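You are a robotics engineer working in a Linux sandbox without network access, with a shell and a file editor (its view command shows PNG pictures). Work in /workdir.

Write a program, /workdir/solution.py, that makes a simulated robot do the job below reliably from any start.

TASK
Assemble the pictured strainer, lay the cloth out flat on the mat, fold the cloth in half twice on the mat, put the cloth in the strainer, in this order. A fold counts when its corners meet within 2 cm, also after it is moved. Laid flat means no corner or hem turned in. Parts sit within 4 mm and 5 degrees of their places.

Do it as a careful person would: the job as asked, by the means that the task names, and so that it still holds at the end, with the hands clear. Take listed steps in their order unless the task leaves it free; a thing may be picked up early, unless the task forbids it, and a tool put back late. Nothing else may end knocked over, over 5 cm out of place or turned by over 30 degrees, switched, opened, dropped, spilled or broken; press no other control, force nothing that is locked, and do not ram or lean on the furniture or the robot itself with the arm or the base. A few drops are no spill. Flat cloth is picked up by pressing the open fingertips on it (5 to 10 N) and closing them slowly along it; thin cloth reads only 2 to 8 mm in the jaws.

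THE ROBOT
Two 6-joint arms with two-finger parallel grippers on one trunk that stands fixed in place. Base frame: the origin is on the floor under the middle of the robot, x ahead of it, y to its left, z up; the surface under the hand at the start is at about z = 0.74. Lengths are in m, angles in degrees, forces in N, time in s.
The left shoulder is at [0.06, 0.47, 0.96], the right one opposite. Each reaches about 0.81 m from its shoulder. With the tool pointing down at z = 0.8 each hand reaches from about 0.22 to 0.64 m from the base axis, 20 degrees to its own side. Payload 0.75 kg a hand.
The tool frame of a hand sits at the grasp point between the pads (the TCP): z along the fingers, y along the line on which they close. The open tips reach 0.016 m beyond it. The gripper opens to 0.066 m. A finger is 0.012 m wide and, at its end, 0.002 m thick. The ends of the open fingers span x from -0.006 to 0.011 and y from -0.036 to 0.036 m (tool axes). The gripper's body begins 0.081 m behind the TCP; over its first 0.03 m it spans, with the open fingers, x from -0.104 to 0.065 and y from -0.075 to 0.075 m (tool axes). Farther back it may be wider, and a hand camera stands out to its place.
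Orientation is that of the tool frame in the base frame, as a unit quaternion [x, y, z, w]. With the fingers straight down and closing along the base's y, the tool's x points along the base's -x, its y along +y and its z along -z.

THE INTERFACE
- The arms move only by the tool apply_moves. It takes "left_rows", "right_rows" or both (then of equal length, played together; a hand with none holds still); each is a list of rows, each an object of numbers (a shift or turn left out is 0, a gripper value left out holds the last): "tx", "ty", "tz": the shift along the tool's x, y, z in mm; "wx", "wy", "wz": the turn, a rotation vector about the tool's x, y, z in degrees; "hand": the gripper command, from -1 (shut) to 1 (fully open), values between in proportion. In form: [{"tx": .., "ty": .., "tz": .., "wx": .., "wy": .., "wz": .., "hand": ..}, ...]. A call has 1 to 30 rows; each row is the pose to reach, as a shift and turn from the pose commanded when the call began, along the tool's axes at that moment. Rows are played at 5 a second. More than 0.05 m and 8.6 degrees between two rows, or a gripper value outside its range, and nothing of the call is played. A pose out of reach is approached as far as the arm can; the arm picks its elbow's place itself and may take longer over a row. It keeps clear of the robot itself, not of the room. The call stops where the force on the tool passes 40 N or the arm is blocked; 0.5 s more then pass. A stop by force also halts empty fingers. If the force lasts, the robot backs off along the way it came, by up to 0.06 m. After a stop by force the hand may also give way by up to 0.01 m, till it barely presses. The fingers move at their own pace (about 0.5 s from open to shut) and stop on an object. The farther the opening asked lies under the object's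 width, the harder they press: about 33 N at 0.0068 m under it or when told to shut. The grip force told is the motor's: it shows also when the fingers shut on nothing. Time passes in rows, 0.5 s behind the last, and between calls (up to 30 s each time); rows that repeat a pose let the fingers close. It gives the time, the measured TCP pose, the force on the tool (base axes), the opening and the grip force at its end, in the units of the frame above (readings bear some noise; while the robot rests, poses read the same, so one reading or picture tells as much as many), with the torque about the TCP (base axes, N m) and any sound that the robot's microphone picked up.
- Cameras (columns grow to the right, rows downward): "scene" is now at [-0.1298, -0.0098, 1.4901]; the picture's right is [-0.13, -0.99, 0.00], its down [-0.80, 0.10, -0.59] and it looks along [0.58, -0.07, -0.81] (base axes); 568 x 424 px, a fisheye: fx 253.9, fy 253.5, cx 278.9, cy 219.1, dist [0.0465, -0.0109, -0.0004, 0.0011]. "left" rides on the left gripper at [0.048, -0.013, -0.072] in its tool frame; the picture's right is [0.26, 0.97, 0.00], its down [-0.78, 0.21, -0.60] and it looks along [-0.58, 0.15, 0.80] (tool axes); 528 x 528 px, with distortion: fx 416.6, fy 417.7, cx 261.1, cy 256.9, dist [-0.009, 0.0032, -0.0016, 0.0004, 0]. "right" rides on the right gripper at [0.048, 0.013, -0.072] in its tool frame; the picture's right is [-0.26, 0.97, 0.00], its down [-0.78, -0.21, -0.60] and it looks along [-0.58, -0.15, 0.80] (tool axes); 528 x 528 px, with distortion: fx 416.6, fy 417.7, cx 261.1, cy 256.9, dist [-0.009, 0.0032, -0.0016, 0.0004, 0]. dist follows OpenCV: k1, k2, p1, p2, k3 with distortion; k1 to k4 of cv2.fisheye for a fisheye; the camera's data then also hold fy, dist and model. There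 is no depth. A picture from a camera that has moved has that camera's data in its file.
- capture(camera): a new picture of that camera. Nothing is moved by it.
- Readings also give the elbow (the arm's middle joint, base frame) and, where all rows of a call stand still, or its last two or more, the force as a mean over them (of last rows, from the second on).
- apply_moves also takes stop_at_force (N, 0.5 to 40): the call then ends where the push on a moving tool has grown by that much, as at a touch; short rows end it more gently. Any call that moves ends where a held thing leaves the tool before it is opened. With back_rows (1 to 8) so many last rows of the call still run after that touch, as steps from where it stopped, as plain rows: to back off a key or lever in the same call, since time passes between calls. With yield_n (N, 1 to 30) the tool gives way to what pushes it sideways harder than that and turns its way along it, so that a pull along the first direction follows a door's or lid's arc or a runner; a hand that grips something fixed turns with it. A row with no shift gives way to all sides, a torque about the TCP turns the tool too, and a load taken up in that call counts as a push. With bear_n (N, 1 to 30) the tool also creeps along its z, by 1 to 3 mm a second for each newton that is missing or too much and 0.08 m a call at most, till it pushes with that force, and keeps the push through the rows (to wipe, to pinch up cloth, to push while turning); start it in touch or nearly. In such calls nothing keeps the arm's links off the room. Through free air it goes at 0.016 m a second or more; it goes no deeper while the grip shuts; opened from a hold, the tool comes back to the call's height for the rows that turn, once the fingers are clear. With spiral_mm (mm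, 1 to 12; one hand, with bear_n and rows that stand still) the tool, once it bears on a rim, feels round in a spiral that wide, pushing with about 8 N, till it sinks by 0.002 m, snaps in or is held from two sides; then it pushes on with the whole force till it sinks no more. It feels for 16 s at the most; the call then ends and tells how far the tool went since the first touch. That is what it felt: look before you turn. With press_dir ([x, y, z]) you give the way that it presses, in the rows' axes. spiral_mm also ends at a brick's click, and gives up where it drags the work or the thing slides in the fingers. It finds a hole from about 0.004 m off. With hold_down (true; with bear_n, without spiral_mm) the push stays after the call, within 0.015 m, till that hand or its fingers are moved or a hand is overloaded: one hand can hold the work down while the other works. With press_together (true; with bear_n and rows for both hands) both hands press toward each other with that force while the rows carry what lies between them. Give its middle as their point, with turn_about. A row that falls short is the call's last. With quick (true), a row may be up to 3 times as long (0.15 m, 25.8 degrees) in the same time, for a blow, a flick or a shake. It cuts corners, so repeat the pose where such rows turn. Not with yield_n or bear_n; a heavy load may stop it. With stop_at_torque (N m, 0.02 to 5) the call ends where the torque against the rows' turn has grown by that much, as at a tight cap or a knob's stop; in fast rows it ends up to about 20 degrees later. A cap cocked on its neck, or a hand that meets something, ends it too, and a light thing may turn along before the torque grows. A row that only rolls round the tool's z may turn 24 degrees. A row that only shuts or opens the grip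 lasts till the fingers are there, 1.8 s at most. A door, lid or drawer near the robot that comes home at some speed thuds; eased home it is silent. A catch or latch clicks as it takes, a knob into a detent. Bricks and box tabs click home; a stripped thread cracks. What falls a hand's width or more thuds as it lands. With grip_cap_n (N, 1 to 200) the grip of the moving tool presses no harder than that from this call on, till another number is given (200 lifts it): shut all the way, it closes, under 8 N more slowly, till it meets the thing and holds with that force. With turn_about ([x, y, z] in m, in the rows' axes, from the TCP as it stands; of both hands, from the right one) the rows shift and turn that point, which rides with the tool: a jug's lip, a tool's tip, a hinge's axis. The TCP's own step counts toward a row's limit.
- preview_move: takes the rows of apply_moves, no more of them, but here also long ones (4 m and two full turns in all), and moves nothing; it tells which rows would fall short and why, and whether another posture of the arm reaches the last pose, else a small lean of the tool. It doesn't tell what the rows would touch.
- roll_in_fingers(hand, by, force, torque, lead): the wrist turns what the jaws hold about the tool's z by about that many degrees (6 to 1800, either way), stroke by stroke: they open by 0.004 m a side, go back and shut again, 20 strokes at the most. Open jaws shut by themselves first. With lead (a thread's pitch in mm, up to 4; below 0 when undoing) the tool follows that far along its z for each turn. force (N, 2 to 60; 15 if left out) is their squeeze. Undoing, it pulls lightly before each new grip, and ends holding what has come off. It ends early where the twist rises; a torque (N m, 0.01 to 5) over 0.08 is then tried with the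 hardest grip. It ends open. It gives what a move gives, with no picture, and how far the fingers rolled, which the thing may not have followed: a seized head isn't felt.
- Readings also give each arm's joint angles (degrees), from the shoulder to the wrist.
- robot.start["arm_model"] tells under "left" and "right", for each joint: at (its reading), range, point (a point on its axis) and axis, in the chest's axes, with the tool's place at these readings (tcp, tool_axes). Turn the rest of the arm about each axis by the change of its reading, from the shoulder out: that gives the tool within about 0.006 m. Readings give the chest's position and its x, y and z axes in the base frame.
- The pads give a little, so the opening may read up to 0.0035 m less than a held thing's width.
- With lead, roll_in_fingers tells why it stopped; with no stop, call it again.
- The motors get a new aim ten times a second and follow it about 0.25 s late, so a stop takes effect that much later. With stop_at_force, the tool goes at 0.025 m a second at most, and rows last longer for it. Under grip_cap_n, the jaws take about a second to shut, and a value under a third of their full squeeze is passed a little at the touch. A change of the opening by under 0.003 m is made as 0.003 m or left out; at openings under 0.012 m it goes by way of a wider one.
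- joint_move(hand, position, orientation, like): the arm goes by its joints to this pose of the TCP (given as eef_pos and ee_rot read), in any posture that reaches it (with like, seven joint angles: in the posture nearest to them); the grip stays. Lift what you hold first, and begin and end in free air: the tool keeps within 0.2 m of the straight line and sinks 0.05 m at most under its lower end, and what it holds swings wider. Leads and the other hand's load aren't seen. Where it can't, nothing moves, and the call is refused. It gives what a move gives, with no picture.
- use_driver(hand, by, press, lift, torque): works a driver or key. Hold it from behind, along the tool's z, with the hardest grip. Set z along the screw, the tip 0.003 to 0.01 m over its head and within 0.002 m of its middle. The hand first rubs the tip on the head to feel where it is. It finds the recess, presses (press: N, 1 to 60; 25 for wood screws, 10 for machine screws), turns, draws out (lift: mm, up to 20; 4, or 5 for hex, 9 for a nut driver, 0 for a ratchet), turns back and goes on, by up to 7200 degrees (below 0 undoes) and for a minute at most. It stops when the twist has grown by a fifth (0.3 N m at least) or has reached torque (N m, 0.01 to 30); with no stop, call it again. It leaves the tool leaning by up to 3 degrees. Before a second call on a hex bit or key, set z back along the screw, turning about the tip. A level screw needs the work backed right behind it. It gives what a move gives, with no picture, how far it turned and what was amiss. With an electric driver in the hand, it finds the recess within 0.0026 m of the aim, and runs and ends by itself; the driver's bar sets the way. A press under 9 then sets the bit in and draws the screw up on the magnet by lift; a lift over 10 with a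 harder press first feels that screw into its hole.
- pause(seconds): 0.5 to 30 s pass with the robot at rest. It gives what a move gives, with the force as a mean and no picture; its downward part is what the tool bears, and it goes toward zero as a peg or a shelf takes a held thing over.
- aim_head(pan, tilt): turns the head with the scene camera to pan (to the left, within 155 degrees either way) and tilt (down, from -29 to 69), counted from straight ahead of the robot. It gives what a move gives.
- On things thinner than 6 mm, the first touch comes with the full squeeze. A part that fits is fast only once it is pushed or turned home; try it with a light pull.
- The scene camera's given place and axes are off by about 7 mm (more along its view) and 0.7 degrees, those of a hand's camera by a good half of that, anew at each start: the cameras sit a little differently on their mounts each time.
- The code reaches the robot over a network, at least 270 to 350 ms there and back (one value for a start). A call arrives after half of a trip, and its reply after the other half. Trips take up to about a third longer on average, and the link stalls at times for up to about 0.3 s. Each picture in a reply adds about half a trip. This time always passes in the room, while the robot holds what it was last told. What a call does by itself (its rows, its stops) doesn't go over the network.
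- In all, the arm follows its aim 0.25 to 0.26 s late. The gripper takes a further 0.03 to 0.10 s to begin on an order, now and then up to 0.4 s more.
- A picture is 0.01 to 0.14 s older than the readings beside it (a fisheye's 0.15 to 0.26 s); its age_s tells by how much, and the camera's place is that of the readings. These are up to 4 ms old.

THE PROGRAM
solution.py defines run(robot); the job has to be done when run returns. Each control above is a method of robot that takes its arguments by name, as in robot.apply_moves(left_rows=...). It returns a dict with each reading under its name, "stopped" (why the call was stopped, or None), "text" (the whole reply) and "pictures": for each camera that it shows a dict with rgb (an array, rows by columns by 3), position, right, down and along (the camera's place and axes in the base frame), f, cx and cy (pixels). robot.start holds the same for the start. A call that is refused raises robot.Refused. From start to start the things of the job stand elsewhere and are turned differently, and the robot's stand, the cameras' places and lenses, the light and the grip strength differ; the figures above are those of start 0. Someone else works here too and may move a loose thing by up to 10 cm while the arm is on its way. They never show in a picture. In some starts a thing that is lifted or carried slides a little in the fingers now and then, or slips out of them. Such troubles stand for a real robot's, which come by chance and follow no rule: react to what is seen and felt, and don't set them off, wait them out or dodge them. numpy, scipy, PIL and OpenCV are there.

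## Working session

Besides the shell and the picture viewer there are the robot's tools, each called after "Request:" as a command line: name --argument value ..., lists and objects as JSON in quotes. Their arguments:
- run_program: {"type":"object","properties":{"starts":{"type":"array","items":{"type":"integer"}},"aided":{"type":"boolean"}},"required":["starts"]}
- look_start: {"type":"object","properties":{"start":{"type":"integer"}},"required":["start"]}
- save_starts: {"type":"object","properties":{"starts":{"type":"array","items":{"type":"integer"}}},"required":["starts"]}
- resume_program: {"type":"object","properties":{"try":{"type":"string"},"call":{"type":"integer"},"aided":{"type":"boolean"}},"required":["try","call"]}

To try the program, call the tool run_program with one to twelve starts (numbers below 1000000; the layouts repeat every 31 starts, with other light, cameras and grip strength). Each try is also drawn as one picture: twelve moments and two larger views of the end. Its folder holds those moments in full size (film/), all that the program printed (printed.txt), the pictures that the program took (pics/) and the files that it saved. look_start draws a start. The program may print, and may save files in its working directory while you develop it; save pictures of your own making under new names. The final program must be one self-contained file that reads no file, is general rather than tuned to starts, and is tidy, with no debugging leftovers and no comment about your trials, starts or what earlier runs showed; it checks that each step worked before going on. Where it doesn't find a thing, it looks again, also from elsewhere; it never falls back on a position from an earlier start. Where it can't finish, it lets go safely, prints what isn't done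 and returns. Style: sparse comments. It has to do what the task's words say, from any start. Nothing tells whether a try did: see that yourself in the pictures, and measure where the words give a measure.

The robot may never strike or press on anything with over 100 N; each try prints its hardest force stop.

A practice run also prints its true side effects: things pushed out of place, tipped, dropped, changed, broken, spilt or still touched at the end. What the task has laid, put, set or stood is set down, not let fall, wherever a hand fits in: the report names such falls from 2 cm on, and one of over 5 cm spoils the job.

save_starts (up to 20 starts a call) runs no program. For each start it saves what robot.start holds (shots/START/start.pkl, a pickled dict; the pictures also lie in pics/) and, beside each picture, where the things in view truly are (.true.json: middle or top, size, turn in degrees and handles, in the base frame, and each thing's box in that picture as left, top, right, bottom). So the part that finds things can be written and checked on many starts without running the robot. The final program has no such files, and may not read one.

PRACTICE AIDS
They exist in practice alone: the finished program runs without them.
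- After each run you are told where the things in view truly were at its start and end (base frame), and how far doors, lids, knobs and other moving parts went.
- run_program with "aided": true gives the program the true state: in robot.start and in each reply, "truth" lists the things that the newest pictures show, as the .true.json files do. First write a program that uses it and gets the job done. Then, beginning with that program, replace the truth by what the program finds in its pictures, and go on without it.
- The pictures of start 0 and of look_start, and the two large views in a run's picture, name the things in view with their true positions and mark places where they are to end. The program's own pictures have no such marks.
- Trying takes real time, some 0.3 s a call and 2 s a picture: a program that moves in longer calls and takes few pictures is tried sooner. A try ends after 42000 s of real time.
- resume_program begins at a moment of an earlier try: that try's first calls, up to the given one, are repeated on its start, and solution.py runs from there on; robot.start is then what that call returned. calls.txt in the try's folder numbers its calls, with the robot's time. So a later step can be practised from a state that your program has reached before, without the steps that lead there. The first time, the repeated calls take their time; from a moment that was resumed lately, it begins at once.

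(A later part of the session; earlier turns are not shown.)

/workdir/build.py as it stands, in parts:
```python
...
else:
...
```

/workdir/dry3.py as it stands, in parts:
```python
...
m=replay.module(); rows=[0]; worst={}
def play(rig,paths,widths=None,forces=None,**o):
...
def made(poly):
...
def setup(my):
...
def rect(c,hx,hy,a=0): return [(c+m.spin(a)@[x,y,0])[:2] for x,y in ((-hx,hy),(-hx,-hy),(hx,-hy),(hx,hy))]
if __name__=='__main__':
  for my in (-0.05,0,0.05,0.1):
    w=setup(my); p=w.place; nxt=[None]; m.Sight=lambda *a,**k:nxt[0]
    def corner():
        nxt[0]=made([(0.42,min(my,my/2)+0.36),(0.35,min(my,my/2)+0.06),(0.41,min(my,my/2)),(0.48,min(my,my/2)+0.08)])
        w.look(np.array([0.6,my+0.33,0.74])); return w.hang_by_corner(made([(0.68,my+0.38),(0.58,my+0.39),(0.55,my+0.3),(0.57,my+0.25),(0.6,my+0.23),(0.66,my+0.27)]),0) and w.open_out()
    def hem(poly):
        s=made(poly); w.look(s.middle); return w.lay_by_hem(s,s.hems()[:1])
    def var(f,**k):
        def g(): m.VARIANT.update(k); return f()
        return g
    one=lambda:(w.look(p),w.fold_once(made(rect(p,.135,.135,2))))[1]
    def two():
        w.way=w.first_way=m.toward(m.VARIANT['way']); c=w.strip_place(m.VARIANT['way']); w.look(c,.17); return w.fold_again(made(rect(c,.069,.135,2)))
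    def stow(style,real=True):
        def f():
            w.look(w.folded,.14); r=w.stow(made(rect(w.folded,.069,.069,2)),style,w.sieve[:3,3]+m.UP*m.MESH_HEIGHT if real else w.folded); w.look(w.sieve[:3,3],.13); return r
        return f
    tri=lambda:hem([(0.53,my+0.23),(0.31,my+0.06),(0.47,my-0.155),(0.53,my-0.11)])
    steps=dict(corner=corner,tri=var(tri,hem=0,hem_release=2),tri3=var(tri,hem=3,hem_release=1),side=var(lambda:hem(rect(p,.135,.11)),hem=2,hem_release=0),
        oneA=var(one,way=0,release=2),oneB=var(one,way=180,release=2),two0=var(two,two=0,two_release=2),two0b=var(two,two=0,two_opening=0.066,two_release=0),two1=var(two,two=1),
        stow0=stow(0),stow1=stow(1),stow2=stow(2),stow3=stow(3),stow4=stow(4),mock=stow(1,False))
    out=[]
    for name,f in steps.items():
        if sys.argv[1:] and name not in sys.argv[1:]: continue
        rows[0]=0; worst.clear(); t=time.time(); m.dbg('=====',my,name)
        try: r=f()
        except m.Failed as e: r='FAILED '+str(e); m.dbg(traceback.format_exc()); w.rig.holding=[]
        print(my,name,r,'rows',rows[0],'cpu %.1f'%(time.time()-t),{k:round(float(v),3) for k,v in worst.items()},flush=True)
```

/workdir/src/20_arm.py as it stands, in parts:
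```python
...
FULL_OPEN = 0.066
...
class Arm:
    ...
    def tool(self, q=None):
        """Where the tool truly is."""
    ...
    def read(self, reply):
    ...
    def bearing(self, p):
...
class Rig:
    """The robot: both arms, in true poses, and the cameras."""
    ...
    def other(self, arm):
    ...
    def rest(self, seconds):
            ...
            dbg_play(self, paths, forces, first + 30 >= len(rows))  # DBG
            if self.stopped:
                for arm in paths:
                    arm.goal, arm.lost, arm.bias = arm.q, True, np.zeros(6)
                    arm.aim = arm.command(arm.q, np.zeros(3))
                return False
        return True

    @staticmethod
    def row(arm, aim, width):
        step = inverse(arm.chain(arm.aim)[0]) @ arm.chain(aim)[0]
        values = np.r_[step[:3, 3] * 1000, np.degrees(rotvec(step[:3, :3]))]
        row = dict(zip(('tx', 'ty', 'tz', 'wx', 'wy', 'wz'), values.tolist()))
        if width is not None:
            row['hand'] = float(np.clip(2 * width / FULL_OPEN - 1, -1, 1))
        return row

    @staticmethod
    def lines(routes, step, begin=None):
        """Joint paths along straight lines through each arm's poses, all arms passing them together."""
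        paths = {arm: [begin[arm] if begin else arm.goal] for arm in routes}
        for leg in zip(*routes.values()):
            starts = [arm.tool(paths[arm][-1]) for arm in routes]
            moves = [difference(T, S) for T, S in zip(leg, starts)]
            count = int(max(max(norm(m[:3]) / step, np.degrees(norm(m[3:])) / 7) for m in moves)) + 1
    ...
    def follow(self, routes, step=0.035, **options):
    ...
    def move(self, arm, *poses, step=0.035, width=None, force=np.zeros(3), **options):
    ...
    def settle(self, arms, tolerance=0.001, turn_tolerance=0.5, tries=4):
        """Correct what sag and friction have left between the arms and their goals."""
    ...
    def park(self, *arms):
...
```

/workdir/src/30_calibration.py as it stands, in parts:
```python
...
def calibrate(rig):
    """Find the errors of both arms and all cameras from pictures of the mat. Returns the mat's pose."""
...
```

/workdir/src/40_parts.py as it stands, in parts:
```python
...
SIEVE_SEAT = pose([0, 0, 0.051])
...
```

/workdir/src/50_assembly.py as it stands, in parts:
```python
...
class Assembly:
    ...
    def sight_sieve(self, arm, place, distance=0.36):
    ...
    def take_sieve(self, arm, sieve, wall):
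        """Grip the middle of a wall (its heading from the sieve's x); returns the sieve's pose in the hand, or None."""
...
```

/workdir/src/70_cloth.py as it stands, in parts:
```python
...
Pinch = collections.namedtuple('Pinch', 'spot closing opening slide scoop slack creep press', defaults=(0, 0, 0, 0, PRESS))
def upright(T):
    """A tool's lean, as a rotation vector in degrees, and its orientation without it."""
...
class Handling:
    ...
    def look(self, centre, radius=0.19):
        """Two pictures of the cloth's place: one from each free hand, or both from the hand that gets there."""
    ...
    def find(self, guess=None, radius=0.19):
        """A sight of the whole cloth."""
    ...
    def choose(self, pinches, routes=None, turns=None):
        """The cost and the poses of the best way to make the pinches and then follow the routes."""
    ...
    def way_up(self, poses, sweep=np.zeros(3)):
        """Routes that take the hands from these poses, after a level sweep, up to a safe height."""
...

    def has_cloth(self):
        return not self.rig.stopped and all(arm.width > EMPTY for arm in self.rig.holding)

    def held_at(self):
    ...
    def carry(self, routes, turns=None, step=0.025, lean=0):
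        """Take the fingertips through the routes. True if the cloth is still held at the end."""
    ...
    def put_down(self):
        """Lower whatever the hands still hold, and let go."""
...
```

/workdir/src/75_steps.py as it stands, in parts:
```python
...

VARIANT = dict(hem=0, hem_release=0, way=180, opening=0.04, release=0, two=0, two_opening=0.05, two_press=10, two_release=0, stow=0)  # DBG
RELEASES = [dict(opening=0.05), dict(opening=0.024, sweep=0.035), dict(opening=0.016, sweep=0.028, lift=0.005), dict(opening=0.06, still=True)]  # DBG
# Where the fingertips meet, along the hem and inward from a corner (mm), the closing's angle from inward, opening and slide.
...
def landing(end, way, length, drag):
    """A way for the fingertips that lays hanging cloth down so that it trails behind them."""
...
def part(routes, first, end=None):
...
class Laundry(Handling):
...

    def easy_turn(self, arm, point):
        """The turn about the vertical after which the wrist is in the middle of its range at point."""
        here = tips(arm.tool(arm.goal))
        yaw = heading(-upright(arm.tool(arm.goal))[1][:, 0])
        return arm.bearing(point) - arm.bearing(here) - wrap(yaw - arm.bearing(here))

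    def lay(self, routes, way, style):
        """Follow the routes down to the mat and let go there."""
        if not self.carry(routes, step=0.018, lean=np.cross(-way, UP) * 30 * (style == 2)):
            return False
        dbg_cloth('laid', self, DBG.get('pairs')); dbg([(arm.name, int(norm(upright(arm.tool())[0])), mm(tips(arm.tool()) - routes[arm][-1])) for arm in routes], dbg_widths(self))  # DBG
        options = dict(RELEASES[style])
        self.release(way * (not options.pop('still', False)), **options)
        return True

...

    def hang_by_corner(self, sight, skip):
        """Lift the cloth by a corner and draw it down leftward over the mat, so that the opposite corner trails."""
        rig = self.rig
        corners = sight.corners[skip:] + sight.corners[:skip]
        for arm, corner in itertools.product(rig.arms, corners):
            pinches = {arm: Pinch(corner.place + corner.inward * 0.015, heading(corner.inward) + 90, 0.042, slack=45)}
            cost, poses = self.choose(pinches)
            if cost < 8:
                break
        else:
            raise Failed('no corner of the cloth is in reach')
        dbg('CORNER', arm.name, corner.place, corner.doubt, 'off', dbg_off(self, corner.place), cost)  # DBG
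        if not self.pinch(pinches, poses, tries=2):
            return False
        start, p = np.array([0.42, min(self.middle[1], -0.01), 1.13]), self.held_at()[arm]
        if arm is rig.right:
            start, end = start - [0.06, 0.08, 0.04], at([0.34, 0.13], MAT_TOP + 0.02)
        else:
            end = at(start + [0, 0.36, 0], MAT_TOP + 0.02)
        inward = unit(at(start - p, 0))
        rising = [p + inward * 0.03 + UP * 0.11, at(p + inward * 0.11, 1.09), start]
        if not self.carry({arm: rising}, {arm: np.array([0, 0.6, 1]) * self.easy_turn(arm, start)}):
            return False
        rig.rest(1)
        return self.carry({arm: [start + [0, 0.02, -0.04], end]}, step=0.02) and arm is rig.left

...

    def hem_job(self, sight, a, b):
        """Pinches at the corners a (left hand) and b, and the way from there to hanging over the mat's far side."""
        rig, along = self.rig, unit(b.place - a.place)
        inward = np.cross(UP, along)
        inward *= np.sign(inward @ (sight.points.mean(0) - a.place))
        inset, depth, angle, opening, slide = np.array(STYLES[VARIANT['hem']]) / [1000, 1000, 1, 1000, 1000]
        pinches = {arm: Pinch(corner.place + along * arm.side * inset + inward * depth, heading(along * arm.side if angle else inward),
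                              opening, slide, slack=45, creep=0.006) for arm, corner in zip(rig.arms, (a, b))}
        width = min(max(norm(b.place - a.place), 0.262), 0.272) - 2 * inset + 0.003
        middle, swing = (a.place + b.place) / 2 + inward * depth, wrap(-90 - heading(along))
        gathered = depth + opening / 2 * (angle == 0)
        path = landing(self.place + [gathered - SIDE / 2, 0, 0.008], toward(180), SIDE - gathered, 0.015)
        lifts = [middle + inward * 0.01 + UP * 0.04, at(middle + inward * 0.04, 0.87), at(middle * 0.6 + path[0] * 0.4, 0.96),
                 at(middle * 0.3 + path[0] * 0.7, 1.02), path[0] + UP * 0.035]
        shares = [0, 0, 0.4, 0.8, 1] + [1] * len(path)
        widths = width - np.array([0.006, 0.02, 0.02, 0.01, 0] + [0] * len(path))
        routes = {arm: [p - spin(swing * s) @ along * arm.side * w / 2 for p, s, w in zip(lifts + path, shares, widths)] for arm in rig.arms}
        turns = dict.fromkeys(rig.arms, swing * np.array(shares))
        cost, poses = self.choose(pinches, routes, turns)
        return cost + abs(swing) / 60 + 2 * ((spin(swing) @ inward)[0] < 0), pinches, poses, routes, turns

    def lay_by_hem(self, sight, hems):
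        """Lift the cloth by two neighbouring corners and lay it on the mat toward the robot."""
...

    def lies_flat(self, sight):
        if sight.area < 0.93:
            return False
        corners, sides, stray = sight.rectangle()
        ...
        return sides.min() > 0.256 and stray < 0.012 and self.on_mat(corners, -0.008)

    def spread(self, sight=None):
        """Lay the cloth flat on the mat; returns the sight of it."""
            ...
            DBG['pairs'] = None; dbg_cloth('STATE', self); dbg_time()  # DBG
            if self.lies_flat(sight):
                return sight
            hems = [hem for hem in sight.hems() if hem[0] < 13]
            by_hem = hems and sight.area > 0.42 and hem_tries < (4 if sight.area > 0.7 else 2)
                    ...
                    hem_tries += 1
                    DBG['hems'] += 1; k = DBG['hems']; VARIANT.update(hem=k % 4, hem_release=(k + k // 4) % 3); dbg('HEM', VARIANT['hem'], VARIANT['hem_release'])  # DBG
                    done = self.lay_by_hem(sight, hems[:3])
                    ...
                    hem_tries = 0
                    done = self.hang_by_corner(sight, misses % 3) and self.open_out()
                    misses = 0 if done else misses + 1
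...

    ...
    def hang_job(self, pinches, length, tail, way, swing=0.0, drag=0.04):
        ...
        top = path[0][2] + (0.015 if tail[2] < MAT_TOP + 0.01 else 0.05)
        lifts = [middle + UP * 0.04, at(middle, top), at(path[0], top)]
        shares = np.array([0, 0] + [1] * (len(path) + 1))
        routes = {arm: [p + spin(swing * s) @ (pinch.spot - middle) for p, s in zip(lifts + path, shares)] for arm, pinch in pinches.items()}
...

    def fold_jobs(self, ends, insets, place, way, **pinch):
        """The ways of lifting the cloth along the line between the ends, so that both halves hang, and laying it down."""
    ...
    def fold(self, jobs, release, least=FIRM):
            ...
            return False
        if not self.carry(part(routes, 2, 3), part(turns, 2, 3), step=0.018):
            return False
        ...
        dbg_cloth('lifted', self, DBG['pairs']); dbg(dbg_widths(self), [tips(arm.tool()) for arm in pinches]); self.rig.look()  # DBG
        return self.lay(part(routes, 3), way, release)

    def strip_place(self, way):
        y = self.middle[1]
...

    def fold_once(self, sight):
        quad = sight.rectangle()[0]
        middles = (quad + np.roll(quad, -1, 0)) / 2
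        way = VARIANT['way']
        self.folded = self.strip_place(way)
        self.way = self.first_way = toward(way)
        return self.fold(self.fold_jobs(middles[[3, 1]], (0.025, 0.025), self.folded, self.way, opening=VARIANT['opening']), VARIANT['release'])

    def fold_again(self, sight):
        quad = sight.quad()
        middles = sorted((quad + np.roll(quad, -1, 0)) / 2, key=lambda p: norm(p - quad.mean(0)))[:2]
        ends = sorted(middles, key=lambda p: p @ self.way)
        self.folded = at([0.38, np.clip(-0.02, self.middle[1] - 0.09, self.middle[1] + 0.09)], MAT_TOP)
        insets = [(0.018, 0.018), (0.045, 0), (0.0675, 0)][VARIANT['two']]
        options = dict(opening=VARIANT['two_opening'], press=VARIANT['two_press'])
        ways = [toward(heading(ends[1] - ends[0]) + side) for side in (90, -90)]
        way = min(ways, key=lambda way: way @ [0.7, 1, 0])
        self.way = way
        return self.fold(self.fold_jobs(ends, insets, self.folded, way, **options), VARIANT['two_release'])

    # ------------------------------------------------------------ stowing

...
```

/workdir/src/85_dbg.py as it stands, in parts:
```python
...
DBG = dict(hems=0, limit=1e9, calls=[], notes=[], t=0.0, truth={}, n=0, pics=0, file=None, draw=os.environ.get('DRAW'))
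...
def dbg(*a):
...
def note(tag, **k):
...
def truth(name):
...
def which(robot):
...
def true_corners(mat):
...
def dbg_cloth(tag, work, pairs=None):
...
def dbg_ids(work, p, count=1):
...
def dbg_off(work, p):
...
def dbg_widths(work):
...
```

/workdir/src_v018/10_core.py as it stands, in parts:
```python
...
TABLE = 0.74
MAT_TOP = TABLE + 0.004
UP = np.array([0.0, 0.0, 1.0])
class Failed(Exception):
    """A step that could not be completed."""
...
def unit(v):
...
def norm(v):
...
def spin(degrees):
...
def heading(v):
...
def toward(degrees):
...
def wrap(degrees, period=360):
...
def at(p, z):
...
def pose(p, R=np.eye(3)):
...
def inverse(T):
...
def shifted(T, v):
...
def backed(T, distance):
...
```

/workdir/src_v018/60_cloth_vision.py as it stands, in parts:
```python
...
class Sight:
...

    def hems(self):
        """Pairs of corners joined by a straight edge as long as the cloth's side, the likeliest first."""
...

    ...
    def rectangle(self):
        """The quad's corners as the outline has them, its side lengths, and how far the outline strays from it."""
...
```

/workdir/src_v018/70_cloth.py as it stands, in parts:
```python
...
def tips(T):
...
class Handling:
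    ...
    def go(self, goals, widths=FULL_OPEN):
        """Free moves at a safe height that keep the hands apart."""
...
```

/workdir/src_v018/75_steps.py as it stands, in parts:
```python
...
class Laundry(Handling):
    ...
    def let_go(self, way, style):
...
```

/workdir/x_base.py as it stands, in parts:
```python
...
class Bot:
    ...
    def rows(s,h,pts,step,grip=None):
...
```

```bash
cd /workdir && cp -r src src_v019 && python3 - <<'E'
s=open('src/75_steps.py').read()
a=s.index("    def easy_turn"); b=s.index("    def lay(self")
s=s[:a]+'''    @staticmethod
    def easy_turn(arm, point, yaw):
        """The least turn about the vertical, within the wrist's range, after which the fingers close across yaw at point."""
        here = arm.tool(arm.goal)
        roll = wrap(heading(-upright(here)[1][:, 0]) - arm.bearing(tips(here)))
        return arm.bearing(point) - arm.bearing(tips(here)) - roll + min(
            (r for r in wrap(yaw - arm.bearing(point) + np.array([0, 180])) if abs(r) < 135), key=lambda r: abs(r - roll))

'''+s[b:]
a=s.index("    def hang_by_corner"); b=s.index("    def hem_job")
s=s[:a]+'''    def take_corner(self, sight, skip):
        """Pinch a corner of the outline, with the left hand if it gets there. Returns the arm that holds it."""
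        corners = sight.corners[skip:] + sight.corners[:skip]
        for arm, corner in itertools.product(self.rig.arms, corners):
            pinches = {arm: Pinch(corner.place + corner.inward * 0.015, heading(corner.inward) + 90, 0.042, slack=45)}
            cost, poses = self.choose(pinches)
            if cost < 8:
                dbg('CORNER', arm.name, corner.place, corner.doubt, 'off', dbg_off(self, corner.place), cost); DBG['back'] = poses[arm][:3, 0] @ corner.inward  # DBG
                return arm if self.pinch(pinches, poses, tries=2) else None
        raise Failed('no corner of the cloth is in reach')

    def hang(self, arm, point, yaw):
        """Lift the held cloth clear of the table and bring it to point."""
        here = self.held_at()[arm]
        inward = unit(at(point - here, 0))
        route = [here + inward * 0.03 + UP * 0.1, at(here + inward * 0.11, 1.09), point]
        return self.carry({arm: route}, {arm: np.array([0, 0.4, 1]) * self.easy_turn(arm, point, yaw)})

    def trail(self):
        """The left hand draws the cloth's lowest corner over the mat till it lies open. Returns a pinch on a hem beside it."""
        rig, y = self.rig, max(self.middle[1] - 0.12, -0.11)
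        start, end = np.array([0.28, y, 1.125]), np.array([0.6, min(y + 0.18, 0.11), 1.125])
        way, s = unit(end - start), np.linspace(0, 1, 6)[1:, None]
        for twist in (0, 55, -55):
            if not self.hang(rig.left, start, heading(way) + twist):
                return None
            rig.rest(1)
            dbg_cloth('hanging', self); dbg('back', DBG['back'] * (rig.left.tool()[:3, 0] @ way))  # DBG
            if not self.carry({rig.left: list(start + (end - start) * s - UP * 0.19 * (0.55 * s + 0.45 * s ** 3))}, step=0.018):
                return None
            sight = self.look(start + way * 0.16, 0.13)
            dbg_cloth('kite', self)  # DBG
            options = []
            for corner in sight.corners if sight.found else []:
                if abs(corner.angle - 90) < 25 and corner.place @ way < (sight.outline @ way).min() + 0.02:
                    for hem in sight.legs(corner):
                        length = norm(hem - corner.place)
                        spot = corner.place + unit(hem - corner.place) * min(length - 0.015, 0.105)
                        inward = sight.inward(spot, 0.015)
                        pinches = {rig.right: Pinch(spot + inward * 0.011, heading(inward), 0.032, slack=30, creep=0.006)}
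                        cost, poses = self.choose(pinches) if length > 0.07 else (np.inf, None)
                        dbg('tip', corner.place, 'off', dbg_off(self, corner.place), length, corner.angle, cost)  # DBG
                        options += [(cost - 60 * min(length, 0.12), pinches, poses)] * bool(cost < np.inf)
            if options:
                return min(options, key=lambda option: option[0])[1:]
        return None

    def stretch_out(self):
        """Stretch the cloth between the hands and lay it down toward the robot, so that its far hem lies free."""
        rig, points = self.rig, self.held_at()
        between = points[rig.left] - points[rig.right]

        def line(middle, width):
            return {arm: middle + [0, arm.side * width / 2, 0] for arm in rig.arms}

        def through(*stages, step=0.025):
            return self.carry({arm: [stage[arm] for stage in stages] for arm in rig.arms}, step=step)

        path = landing(at([0.31, self.middle[1] + 0.04], MAT_TOP + 0.012), toward(180), 0.22, 0.05)
        high = at([0.5, path[0][1]], 1.0)
        if not through({arm: p + UP * 0.05 for arm, p in points.items()}, line(high, norm(between) - 0.01)):
            return False
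        for width in np.arange(norm(between) + 0.02, 0.4, 0.02):
            if not through(line(high, width), step=0.012):
                return False
            taut = tips(rig.left.tool())[1] - tips(rig.right.tool())[1]
            dbg('stretching', width, taut, dbg_widths(self))  # DBG
            if taut < width - 0.014:
                break
        dbg('stretched', norm(between), taut, dbg_widths(self)); dbg_cloth('taut', self)  # DBG
        if not through(line(path[0] + UP * 0.02, taut - 0.008)):
            return False
        rig.rest(0.5)
        return self.lay({arm: [line(p, taut - 0.008)[arm] for p in path] for arm in rig.arms}, toward(180), 2)

    def open_out(self, sight, skip):
        """Hang the cloth from a corner, take a hem near the opposite one as well, and lay it out."""
        arm = self.take_corner(sight, skip)
        if arm is self.rig.right:
            if self.hang(arm, np.array([0.36, self.middle[1] - 0.06, 1.1]), 90):
                self.carry({arm: [at([0.34, 0.13], MAT_TOP + 0.02)]}, step=0.02)
            return False
        second = arm and self.trail()
        return bool(second) and self.pinch(*second, tries=2) and self.stretch_out()

'''+s[b:]
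s=s.replace("return cost + abs(swing) / 60 + 2 * ((spin(swing) @ inward)[0] < 0), pinches","return cost + abs(swing) / 60 + 8 * ((spin(swing) @ inward)[0] > 0), pinches")
s=s.replace("done = self.hang_by_corner(sight, misses % 3) and self.open_out()","done = self.open_out(sight, misses % 3)")
s=s.replace("DBG['hems'] += 1; k = DBG['hems']; VARIANT.update(hem=k % 4, hem_release=(k + k // 4) % 3);","DBG['hems'] += 1; k = DBG['hems']; VARIANT.update(hem=k % 2, hem_release=(2, 4, 5)[k // 2 % 3]);")
s=s.replace("dict(opening=0.06, still=True)]","dict(opening=0.06, still=True), dict(opening=0.016, sweep=0.035, lift=-0.003), dict(opening=0.012, sweep=0.035, lift=0.001)]")
s=s.replace("* 30 * (style == 2)","* {2: 30, 4: 30, 5: 40}.get(style, 0)")
a=s.index("    def lies_flat"); 
s=s[:a]+'''    def smooth(self, quad, chosen):
        """Stroke corners outward: one fingertip holds the cloth while the other slides out over the corner."""
        rig = self.rig
        for i in chosen:
            inward = unit(quad.mean(0) - quad[i])
            arm = rig.left if inward[1] < 0 else rig.right
            pinch = Pinch(quad[i] + inward * VARIANT['anchor'], heading(inward), FULL_OPEN, FULL_OPEN / 2, press=VARIANT['iron'])
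            poses = self.choose({arm: pinch})[1]
            if poses:
                self.stroke(arm, poses[arm], inward, pinch.press)
                dbg_cloth(f'ironed{dbg_ids(self, quad[i])}', self)  # DBG

'''+s[a:]
s=s.replace('''            if self.lies_flat(sight):
                return sight
''','''            if sight.area > 0.84 and sight.rectangle()[1].min() > 0.24 and hem_tries:
                self.lies_flat(sight)
                self.smooth(sight.quad(), (0, 1, 2, 3) if VARIANT['all'] else (0, 1))
                sight = self.find(self.place)
                dbg_cloth('SMOOTHED', self)  # DBG
            if self.lies_flat(sight) and False or dbg_flat(self):
                return sight
''')
a=s.index("    def strip_place"); b=s.index("    # ------------------------------------------------------------ stowing")
s=s[:a]+'''    def fold_once(self, sight):
        quad = sight.rectangle()[0]
        middles = (quad + np.roll(quad, -1, 0)) / 2
        y = self.middle[1]
        self.folded = at([0.43, y + np.clip(-y, -0.025, 0.025)], MAT_TOP)
        self.way = self.first_way = toward(180)
        return self.fold(self.fold_jobs(middles[[3, 1]], (0.025, 0.025), self.folded, self.way, opening=VARIANT['opening']), VARIANT['release'])

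    def fold_again(self, sight):
        quad = sight.quad()
        middles = sorted((quad + np.roll(quad, -1, 0)) / 2, key=lambda p: norm(p - quad.mean(0)))[:2]
        ends = sorted(middles, key=lambda p: p @ self.way)
        self.folded = at([0.43, np.clip(-0.02, self.middle[1] - 0.09, self.middle[1] + 0.09)], MAT_TOP)
        insets = [(0.018, 0.018), (0.0675, 0), (0.018, 0.018)][VARIANT['two']]
        options = dict(opening=VARIANT['two_opening'], press=VARIANT['two_press'])
        self.way = toward(180 if VARIANT['two'] else -90)
        return self.fold(self.fold_jobs(ends, insets, self.folded, self.way, **options), VARIANT['two_release'])

'''+s[b:]
s=s.replace("two_release=0, stow=0)","two_release=0, stow=0, anchor=0.055, iron=5, all=1)")
open('src/75_steps.py','w').write(s)

s=open('src/70_cloth.py').read()
s=s.replace('''    def has_cloth(self):''','''    def stroke(self, arm, end, inward, press):
        """Press the shut fingertips down and open them, so that the inner one stays where it is."""
        rig, start = self.rig, shifted(end, inward * FULL_OPEN / 2)
        above = self.way_up({arm: start})
        if above:
            rig.park(rig.other(arm))
            rig.go({arm: above[arm][-1]}, 0.004)
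            rig.follow({arm: [above[arm][0], backed(start, 0.016)]}, 0.025)
            rig.settle([arm], 0.002, 1, 2)
            rig.move(arm, shifted(start, -UP * 0.001), step=0.006)
            shares = np.linspace(0, 1, 7)
            path = rig.lines({arm: [shifted(start, -inward * FULL_OPEN / 2 * s - UP * 0.001) for s in shares]}, 0.05)
            rig.play(path, {arm: np.maximum(FULL_OPEN * shares, 0.004)}, {arm: -press * UP})
            rig.follow(self.way_up({arm: end}), 0.025)

    def has_cloth(self):''')
open('src/70_cloth.py','w').write(s)

s=open('src/60_cloth_vision.py').read()
s=s.replace('''    def hems(self):''','''    def legs(self, corner):
        """The points up to which the outline runs straight from the corner, both ways."""
        for way in (1, -1):
            walk = self.walk(corner.index, way * np.arange(130))
            bows = [np.abs(np.cross(walk[:n] - corner.place, unit(walk[n] - corner.place))[:, 2]).max() for n in range(20, 130)]
            yield walk[19 + np.argmax(np.r_[bows, 1] > 0.005)]

    def hems(self):''')
open('src/60_cloth_vision.py','w').write(s)

s=open('src/85_dbg.py').read()
s+='''

def dbg_flat(work):
    c = true_corners(work.mat)
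    return truth('cloth')[0]['lies_open'] >= 0.94 and norm(c - np.roll(c, -1, 0)).min() > 0.252 and min(norm(c[0] - c[2]), norm(c[1] - c[3])) > 0.355
'''
open('src/85_dbg.py','w').write(s)
E
cat > exp/e6.py <<'E'


def clear_sieve(rig, mat):
    work = Assembly(rig, mat)
    for _ in range(3):
        rig.park()
        sieve = work.sight_sieve(rig.left, mat[:3, 3] + [-0.06, 0.35, 0], 0.42)
        if sieve is None:
            continue
        held = work.take_sieve(rig.left, sieve, 180)
        if held is None:
            continue
        place = pose([0.37, 0.62, TABLE], sieve[:3, :3])
        rig.move(rig.left, *(T @ inverse(held) for T in (shifted(sieve, UP * 0.02), shifted(place, UP * 0.02), place)), step=0.02)
        work.let_go(rig.left, 0.026)
        rig.park()
        return


def cloth_trials(robot, rig, mat, sieve, s, limit=850):
    work = Laundry(rig, mat, sieve)
    sight = None
    DBG.update(limit=limit, hems=s)

    def attempt(step, *a):
        try:
            done = step(sight, *a)
        except Failed as e:
            dbg('TROUBLE', e); done = False
        if rig.holding:
            work.put_down()
        return done

    def report(tag, done, radius, centre=None):
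        sight = work.find(work.folded if centre is None else centre, radius if done else 0.19)
        q, sides, stray = sight.rectangle()
        dbg_cloth(tag, work, DBG['pairs'] or []); dbg('shape', done, sight.area, np.round(sides * 1000), stray)
        return sight

    for t in range(6):
        k = s + 5 * t
        VARIANT.update(opening=0.04, release=(2, 5)[k // 3 % 2], two=(1, 2, 0, 1, 2, 1)[k % 6], two_opening=(0.05, 0.066)[k // 2 % 2], two_press=8, two_release=(2, 5)[k // 6 % 2],
                       anchor=(0.055, 0.062)[k // 4 % 2], iron=(4, 8)[k // 2 % 2], all=1)
        dbg('VARIANT', s, t, VARIANT)
        sight = work.spread(sight)
        dbg_cloth('FLAT', work)
        done = attempt(work.fold_once)
        sight = report('FOLD1', done, 0.17)
        if done and sight.area < 0.62:
            done = attempt(work.fold_again)
            sight = report('FOLD2', done, 0.14)
            if done and sight.area < 0.38:
                done = attempt(work.stow, 3, work.folded)
                sight = report('MOVED', done, 0.14)


def run(robot):
    rig = Rig(robot)
    mat = calibrate(rig)
    note('cal', mat=mat, cams={a.name: (a.balance, a.fingers) for a in rig.arms} | {'scene': (rig.scene_balance, None)}, true_mat=np.array(truth('mat')[0]['top']))
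    try:
        clear_sieve(rig, mat)
        sieve = pose([0.398, mat[1, 3] - 0.325, TABLE]) @ SIEVE_SEAT
        note('state', sieve=sieve, mat=mat, scene=(rig.scene_error, rig.scene_balance), arms={a.name: dict(a.__dict__) for a in rig.arms})
        cloth_trials(robot, rig, mat, sieve, which(robot))
    except Overtime:
        dbg('OVERTIME')
    except Exception as e:
        dbg('FAILED', e, traceback.format_exc()); print('FAILED', e)
E
python3 - <<'E'
s=open('/workdir/dry3.py').read()
a=s.index("if __name__")
s=s[:a]+'''if __name__=='__main__':
  for my in (-0.05,0,0.05,0.1):
    w=setup(my); p=w.place; nxt=[None]; m.Sight=lambda *a,**k:nxt[0]
    def corner(k):
        def f():
            y=max(my-0.12,-0.11); st=np.array([0.28,y,0]); way=m.unit(np.array([0.6,min(y+.18,.11),0])-st); sd=np.cross(m.UP,way); tip=st+way*k
            nxt[0]=made([q[:2] for q in(tip,tip+(way+sd)*.08,tip+way*.3,tip+(way-sd)*.08)])
            w.look(np.array([0.6,my+0.33,0.74])); return w.open_out(made([(0.68,my+0.38),(0.58,my+0.39),(0.55,my+0.3),(0.57,my+0.25),(0.6,my+0.23),(0.66,my+0.27)]),int(k*100)%3)
        return f
    def hem(poly):
        s=made(poly); w.look(s.middle); return w.lay_by_hem(s,s.hems()[:3])
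    def var(f,**k):
        def g(): m.VARIANT.update(k); return f()
        return g
    one=lambda:(w.look(p),w.fold_once(made(rect(p,.135,.135,2))))[1]
    def two():
        w.way=w.first_way=m.toward(180); c=m.at([0.43,my+np.clip(-my,-.025,.025)],m.MAT_TOP); w.look(c,.17); return w.fold_again(made(rect(c,.069,.135,2)))
    def stow(style,real=True):
        def f():
            w.look(w.folded,.14); r=w.stow(made(rect(w.folded,.069,.069,2)),style,w.sieve[:3,3]+m.UP*m.MESH_HEIGHT if real else w.folded); w.look(w.sieve[:3,3],.13); return r
        return f
    tri=lambda:hem([(0.30,my+0.2),(0.30,my-0.12),(0.385,my-0.173),(0.53,my+0.057)])
    steps=dict(corner=corner(.1),corner2=corner(.05),corner3=corner(.15),tri=var(tri,hem=0,hem_release=2),side=var(lambda:hem(rect(p,.135,.135)),hem=1,hem_release=5),
        smooth=lambda:w.smooth(made(rect(p,.135,.135,2)).quad(),range(4)),
        one=var(one,release=5),two0=var(two,two=0,two_release=2),two1=var(two,two=1,two_opening=0.066,two_release=5),two2=var(two,two=2),
        stow3=stow(3),mock=stow(3,False))
    out=[]
    for name,f in steps.items():
        if sys.argv[1:] and name not in sys.argv[1:]: continue
        rows[0]=0; worst.clear(); t=time.time(); m.dbg('=====',my,name)
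        try: r=f()
        except m.Failed as e: r='FAILED '+str(e); m.dbg(traceback.format_exc()); w.rig.holding=[]
        if w.rig.holding: w.put_down()
        print(my,name,r,'rows',rows[0],'cpu %.1f'%(time.time()-t),{k:round(float(v),3) for k,v in worst.items()},flush=True)
'''
open('/workdir/dry3.py','w').write(s)
E
python3 build.py exp/e6.py && timeout 570 python3 dry3.py
```

```text
-0.05 corner True rows 197 cpu 2.4 {'jump': 0.242, 'gap': 0.008}
-0.05 corner2 True rows 218 cpu 2.2 {'jump': 0.249, 'gap': 0.018}
-0.05 corner3 True rows 223 cpu 1.5 {'jump': 0.27, 'gap': 0.036}
-0.05 tri True rows 98 cpu 4.5 {'jump': 0.232, 'gap': 0.011}
-0.05 side True rows 90 cpu 11.0 {'jump': 0.389, 'gap': 0.011}
-0.05 smooth None rows 181 cpu 0.8 {'jump': 0.211, 'gap': 0.048}
-0.05 one True rows 94 cpu 1.8 {'jump': 0.188, 'gap': 0.017}
-0.05 two0 True rows 88 cpu 3.2 {'jump': 0.182, 'gap': 0.011}
-0.05 two1 True rows 96 cpu 1.3 {'jump': 0.2, 'gap': 0.015}
-0.05 two2 True rows 98 cpu 6.0 {'jump': 0.208, 'gap': 0.011}
-0.05 stow3 True rows 115 cpu 0.8 {'jump': 0.241, 'gap': 0.012}
-0.05 mock True rows 83 cpu 0.8 {'jump': 0.126, 'gap': 0.012}
0 corner True rows 197 cpu 2.7 {'jump': 0.25, 'gap': 0.008}
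0 corner2 True rows 213 cpu 2.7 {'jump': 0.269, 'gap': 0.018}
0 corner3 True rows 224 cpu 1.8 {'jump': 0.294, 'gap': 0.036}
0 tri True rows 104 cpu 5.2 {'jump': 0.281, 'gap': 0.012}
0 side True rows 103 cpu 14.4 {'jump': 0.274, 'gap': 0.012}
0 smooth None rows 181 cpu 0.8 {'jump': 0.255, 'gap': 0.049}
0 one True rows 93 cpu 1.8 {'jump': 0.202, 'gap': 0.028}
0 two0 True rows 102 cpu 3.3 {'jump': 0.192, 'gap': 0.011}
0 two1 True rows 111 cpu 1.3 {'jump': 0.235, 'gap': 0.029}
0 two2 FAILED the hands do not reach across the cloth rows 19 cpu 9.4 {'jump': 0.129, 'gap': 0.029}
0 stow3 True rows 99 cpu 0.7 {'jump': 0.235, 'gap': 0.012}
0 mock True rows 82 cpu 0.7 {'jump': 0.126, 'gap': 0.012}
0.05 corner True rows 200 cpu 2.2 {'jump': 0.27, 'gap': 0.024}
0.05 corner2 True rows 218 cpu 2.5 {'jump': 0.268, 'gap': 0.027}
0.05 corner3 True rows 233 cpu 1.5 {'jump': 0.317, 'gap': 0.014}
0.05 tri True rows 100 cpu 4.1 {'jump': 0.205, 'gap': 0.014}
0.05 side True rows 115 cpu 15.0 {'jump': 0.245, 'gap': 0.02}
0.05 smooth None rows 205 cpu 0.8 {'jump': 0.238, 'gap': 0.092}
0.05 one True rows 96 cpu 1.8 {'jump': 0.234, 'gap': 0.018}
0.05 two0 True rows 88 cpu 3.8 {'jump': 0.261, 'gap': 0.01}
0.05 two1 True rows 98 cpu 1.3 {'jump': 0.208, 'gap': 0.02}
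0.05 two2 True rows 101 cpu 8.2 {'jump': 0.412, 'gap': 0.011}
0.05 stow3 True rows 109 cpu 0.8 {'jump': 0.237, 'gap': 0.012}
0.05 mock True rows 82 cpu 0.7 {'jump': 0.126, 'gap': 0.012}
0.1 corner True rows 220 cpu 2.1 {'jump': 0.349, 'gap': 0.039}
0.1 corner2 True rows 217 cpu 2.5 {'jump': 0.385, 'gap': 0.014}
0.1 corner3 True rows 241 cpu 1.5 {'jump': 0.377, 'gap': 0.009}
0.1 tri True rows 101 cpu 4.3 {'jump': 0.24, 'gap': 0.014}
0.1 side True rows 109 cpu 10.5 {'jump': 0.225, 'gap': 0.01}
0.1 smooth None rows 172 cpu 0.7 {'jump': 0.162, 'gap': 0.084}
0.1 one True rows 94 cpu 1.8 {'jump': 0.208, 'gap': 0.021}
0.1 two0 True rows 85 cpu 3.5 {'jump': 0.24, 'gap': 0.01}
0.1 two1 True rows 94 cpu 0.9 {'jump': 0.242, 'gap': 0.02}
0.1 two2 FAILED the hands do not reach the cloth's place rows 63 cpu 9.9 {'jump': 0.24, 'gap': 0.01}
0.1 stow3 True rows 107 cpu 0.7 {'jump': 0.216, 'gap': 0.012}
0.1 mock True rows 83 cpu 0.7 {'jump': 0.216, 'gap': 0.012}
```

```bash
cd /workdir && python3 - <<'E'
s=open('src/75_steps.py').read()
s=s.replace('''        lifts = [middle + UP * 0.04, at(middle, top), at(path[0], top)]
        shares = np.array([0, 0] + [1] * (len(path) + 1))''','''        lifts = [middle + UP * 0.04, *np.linspace(at(middle, top), at(path[0], top), 4)]
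        shares = np.array([0, 0, 1 / 3, 2 / 3] + [1] * (len(path) + 1))''')
s=s.replace("self.carry(part(routes, 2, 3), part(turns, 2, 3), step=0.018)","self.carry(part(routes, 2, 5), part(turns, 2, 5), step=0.018)")
s=s.replace("return self.lay(part(routes, 3), way, release)","return self.lay(part(routes, 5), way, release)")
s=s.replace('''        return self.fold(self.fold_jobs(ends, insets, self.folded, self.way, **options), VARIANT['two_release'])
''','''        jobs = list(self.fold_jobs(ends, insets, self.folded, self.way, **options))
        if min(job[0] for job in jobs) == np.inf:
            self.way = toward(-90)
            jobs = self.fold_jobs(ends, insets, self.folded, self.way, **options)
        return self.fold(jobs, VARIANT['two_release'])
''')
open('src/75_steps.py','w').write(s)
E
python3 build.py exp/e6.py && timeout 570 python3 dry3.py one two0 two1 two2 mock; grep -E "=====|fold plan|laid" /tmp/dbg.txt | cut -c1-200 | head -50
```

```text
-0.05 one True rows 95 cpu 2.0 {'jump': 0.245, 'gap': 0.017}
-0.05 two0 True rows 90 cpu 3.3 {'jump': 0.182, 'gap': 0.01}
-0.05 two1 True rows 97 cpu 1.4 {'jump': 0.2, 'gap': 0.015}
-0.05 two2 True rows 99 cpu 7.9 {'jump': 0.274, 'gap': 0.011}
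-0.05 mock True rows 93 cpu 0.8 {'jump': 0.136, 'gap': 0.012}
0 one True rows 97 cpu 2.0 {'jump': 0.202, 'gap': 0.028}
0 two0 True rows 103 cpu 3.7 {'jump': 0.192, 'gap': 0.011}
0 two1 True rows 112 cpu 1.5 {'jump': 0.235, 'gap': 0.029}
0 two2 True rows 112 cpu 10.8 {'jump': 0.324, 'gap': 0.006}
0 mock True rows 101 cpu 0.8 {'jump': 0.126, 'gap': 0.012}
0.05 one True rows 96 cpu 2.0 {'jump': 0.22, 'gap': 0.018}
0.05 two0 True rows 94 cpu 4.4 {'jump': 0.193, 'gap': 0.009}
0.05 two1 True rows 94 cpu 1.4 {'jump': 0.208, 'gap': 0.022}
0.05 two2 True rows 98 cpu 10.2 {'jump': 0.369, 'gap': 0.011}
0.05 mock True rows 92 cpu 0.7 {'jump': 0.137, 'gap': 0.012}
0.1 one True rows 94 cpu 1.9 {'jump': 0.208, 'gap': 0.021}
0.1 two0 True rows 88 cpu 3.5 {'jump': 0.24, 'gap': 0.01}
0.1 two1 True rows 97 cpu 1.0 {'jump': 0.203, 'gap': 0.02}
0.1 two2 FAILED the hands do not reach the cloth's place rows 65 cpu 10.6 {'jump': 0.24, 'gap': 0.01}
0.1 mock True rows 92 cpu 0.7 {'jump': 0.216, 'gap': 0.012}
[0 0s p0] ===== -0.05 one
[0 0s p0] fold plan 1.6651 [('left', array([0.4358, 0.07  ]), -2), ('right', array([ 0.4443, -0.15  ]), -2)] 180.0
[0 0s p0] ===== -0.05 two0
[0 0s p0] fold plan 8.7229 [('right', array([ 0.481 , -0.0235]), -1), ('left', array([ 0.379 , -0.0265]), -1)] -90.0
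[0 0s p0] ===== -0.05 two1
[0 0s p0] fold plan 2.1267 [('right', array([ 0.4315, -0.025 ]), -91)] 180.0
[0 0s p0] ===== -0.05 two2
[0 0s p0] fold plan 7.7478 [('right', array([ 0.481 , -0.0235]), -91), ('left', array([ 0.379 , -0.0265]), -91)] 180.0
[0 0s p0] ===== -0.05 mock
[0 0s p0] fold plan 0.3286 [('right', array([ 0.43, -0.02]), 0)] 180.0
[0 0s p0] ===== 0 one
[0 0s p0] fold plan 1.6395 [('left', array([0.4358, 0.11  ]), -2), ('right', array([ 0.4443, -0.11  ]), -2)] 180.0
[0 0s p0] ===== 0 two0
[0 0s p0] fold plan 9.7891 [('right', array([0.481 , 0.0015]), -1), ('left', array([ 0.379 , -0.0015]), -1)] -90.0
[0 0s p0] ===== 0 two1
[0 0s p0] fold plan 2.4449 [('right', array([0.4315, 0.    ]), -91)] 180.0
[0 0s p0] ===== 0 two2
[0 0s p0] fold plan 11.2694 [('right', array([0.481 , 0.0015]), -91), ('left', array([ 0.379 , -0.0015]), -91)] 180.0
[0 0s p0] ===== 0 mock
[0 0s p0] fold plan 0.3286 [('right', array([ 0.43, -0.02]), 0)] 180.0
[0 0s p0] ===== 0.05 one
[0 0s p0] fold plan 1.7454 [('left', array([0.4358, 0.14  ]), -2), ('right', array([ 0.4443, -0.08  ]), -2)] 180.0
[0 0s p0] ===== 0.05 two0
[0 0s p0] fold plan 6.9284 [('left', array([0.481 , 0.0265]), -1), ('right', array([0.379 , 0.0235]), -1)] -90.0
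[0 0s p0] ===== 0.05 two1
[0 0s p0] fold plan 2.7568 [('left', array([0.4315, 0.025 ]), 88)] 180.0
[0 0s p0] ===== 0.05 two2
[0 0s p0] fold plan 8.0037 [('left', array([0.481 , 0.0265]), 88), ('right', array([0.379 , 0.0235]), 88)] 180.0
[0 0s p0] ===== 0.05 mock
[0 0s p0] fold plan 0.3286 [('right', array([ 0.43, -0.02]), 0)] 180.0
[0 0s p0] ===== 0.1 one
[0 0s p0] fold plan 2.1442 [('left', array([0.4358, 0.19  ]), -2), ('right', array([ 0.4443, -0.03  ]), -2)] 180.0
[0 0s p0] ===== 0.1 two0
[0 0s p0] fold plan 6.279 [('left', array([0.481 , 0.0765]), -1), ('right', array([0.379 , 0.0735]), -1)] -90.0
[0 0s p0] ===== 0.1 two1
[0 0s p0] fold plan 2.2809 [('left', array([0.4315, 0.075 ]), 88)] 180.0
[0 0s p0] ===== 0.1 two2
[0 0s p0] fold plan 8.0915 [('left', array([0.481 , 0.0765]), 88), ('right', array([0.379 , 0.0735]), 88)] 180.0
[0 0s p0] ===== 0.1 mock
[0 0s p0] fold plan 0.9135 [('right', array([0.43, 0.01]), 0)] 180.0
```

```bash
cd /workdir && (nohup sh -c 'while true; do echo $(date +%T) $(free -m | sed -n 2p) $(cat /sys/fs/cgroup/memory.current 2>/dev/null); sleep 30; done' > /tmp/mem.txt 2>&1 &)
```

```text
(no output)
```

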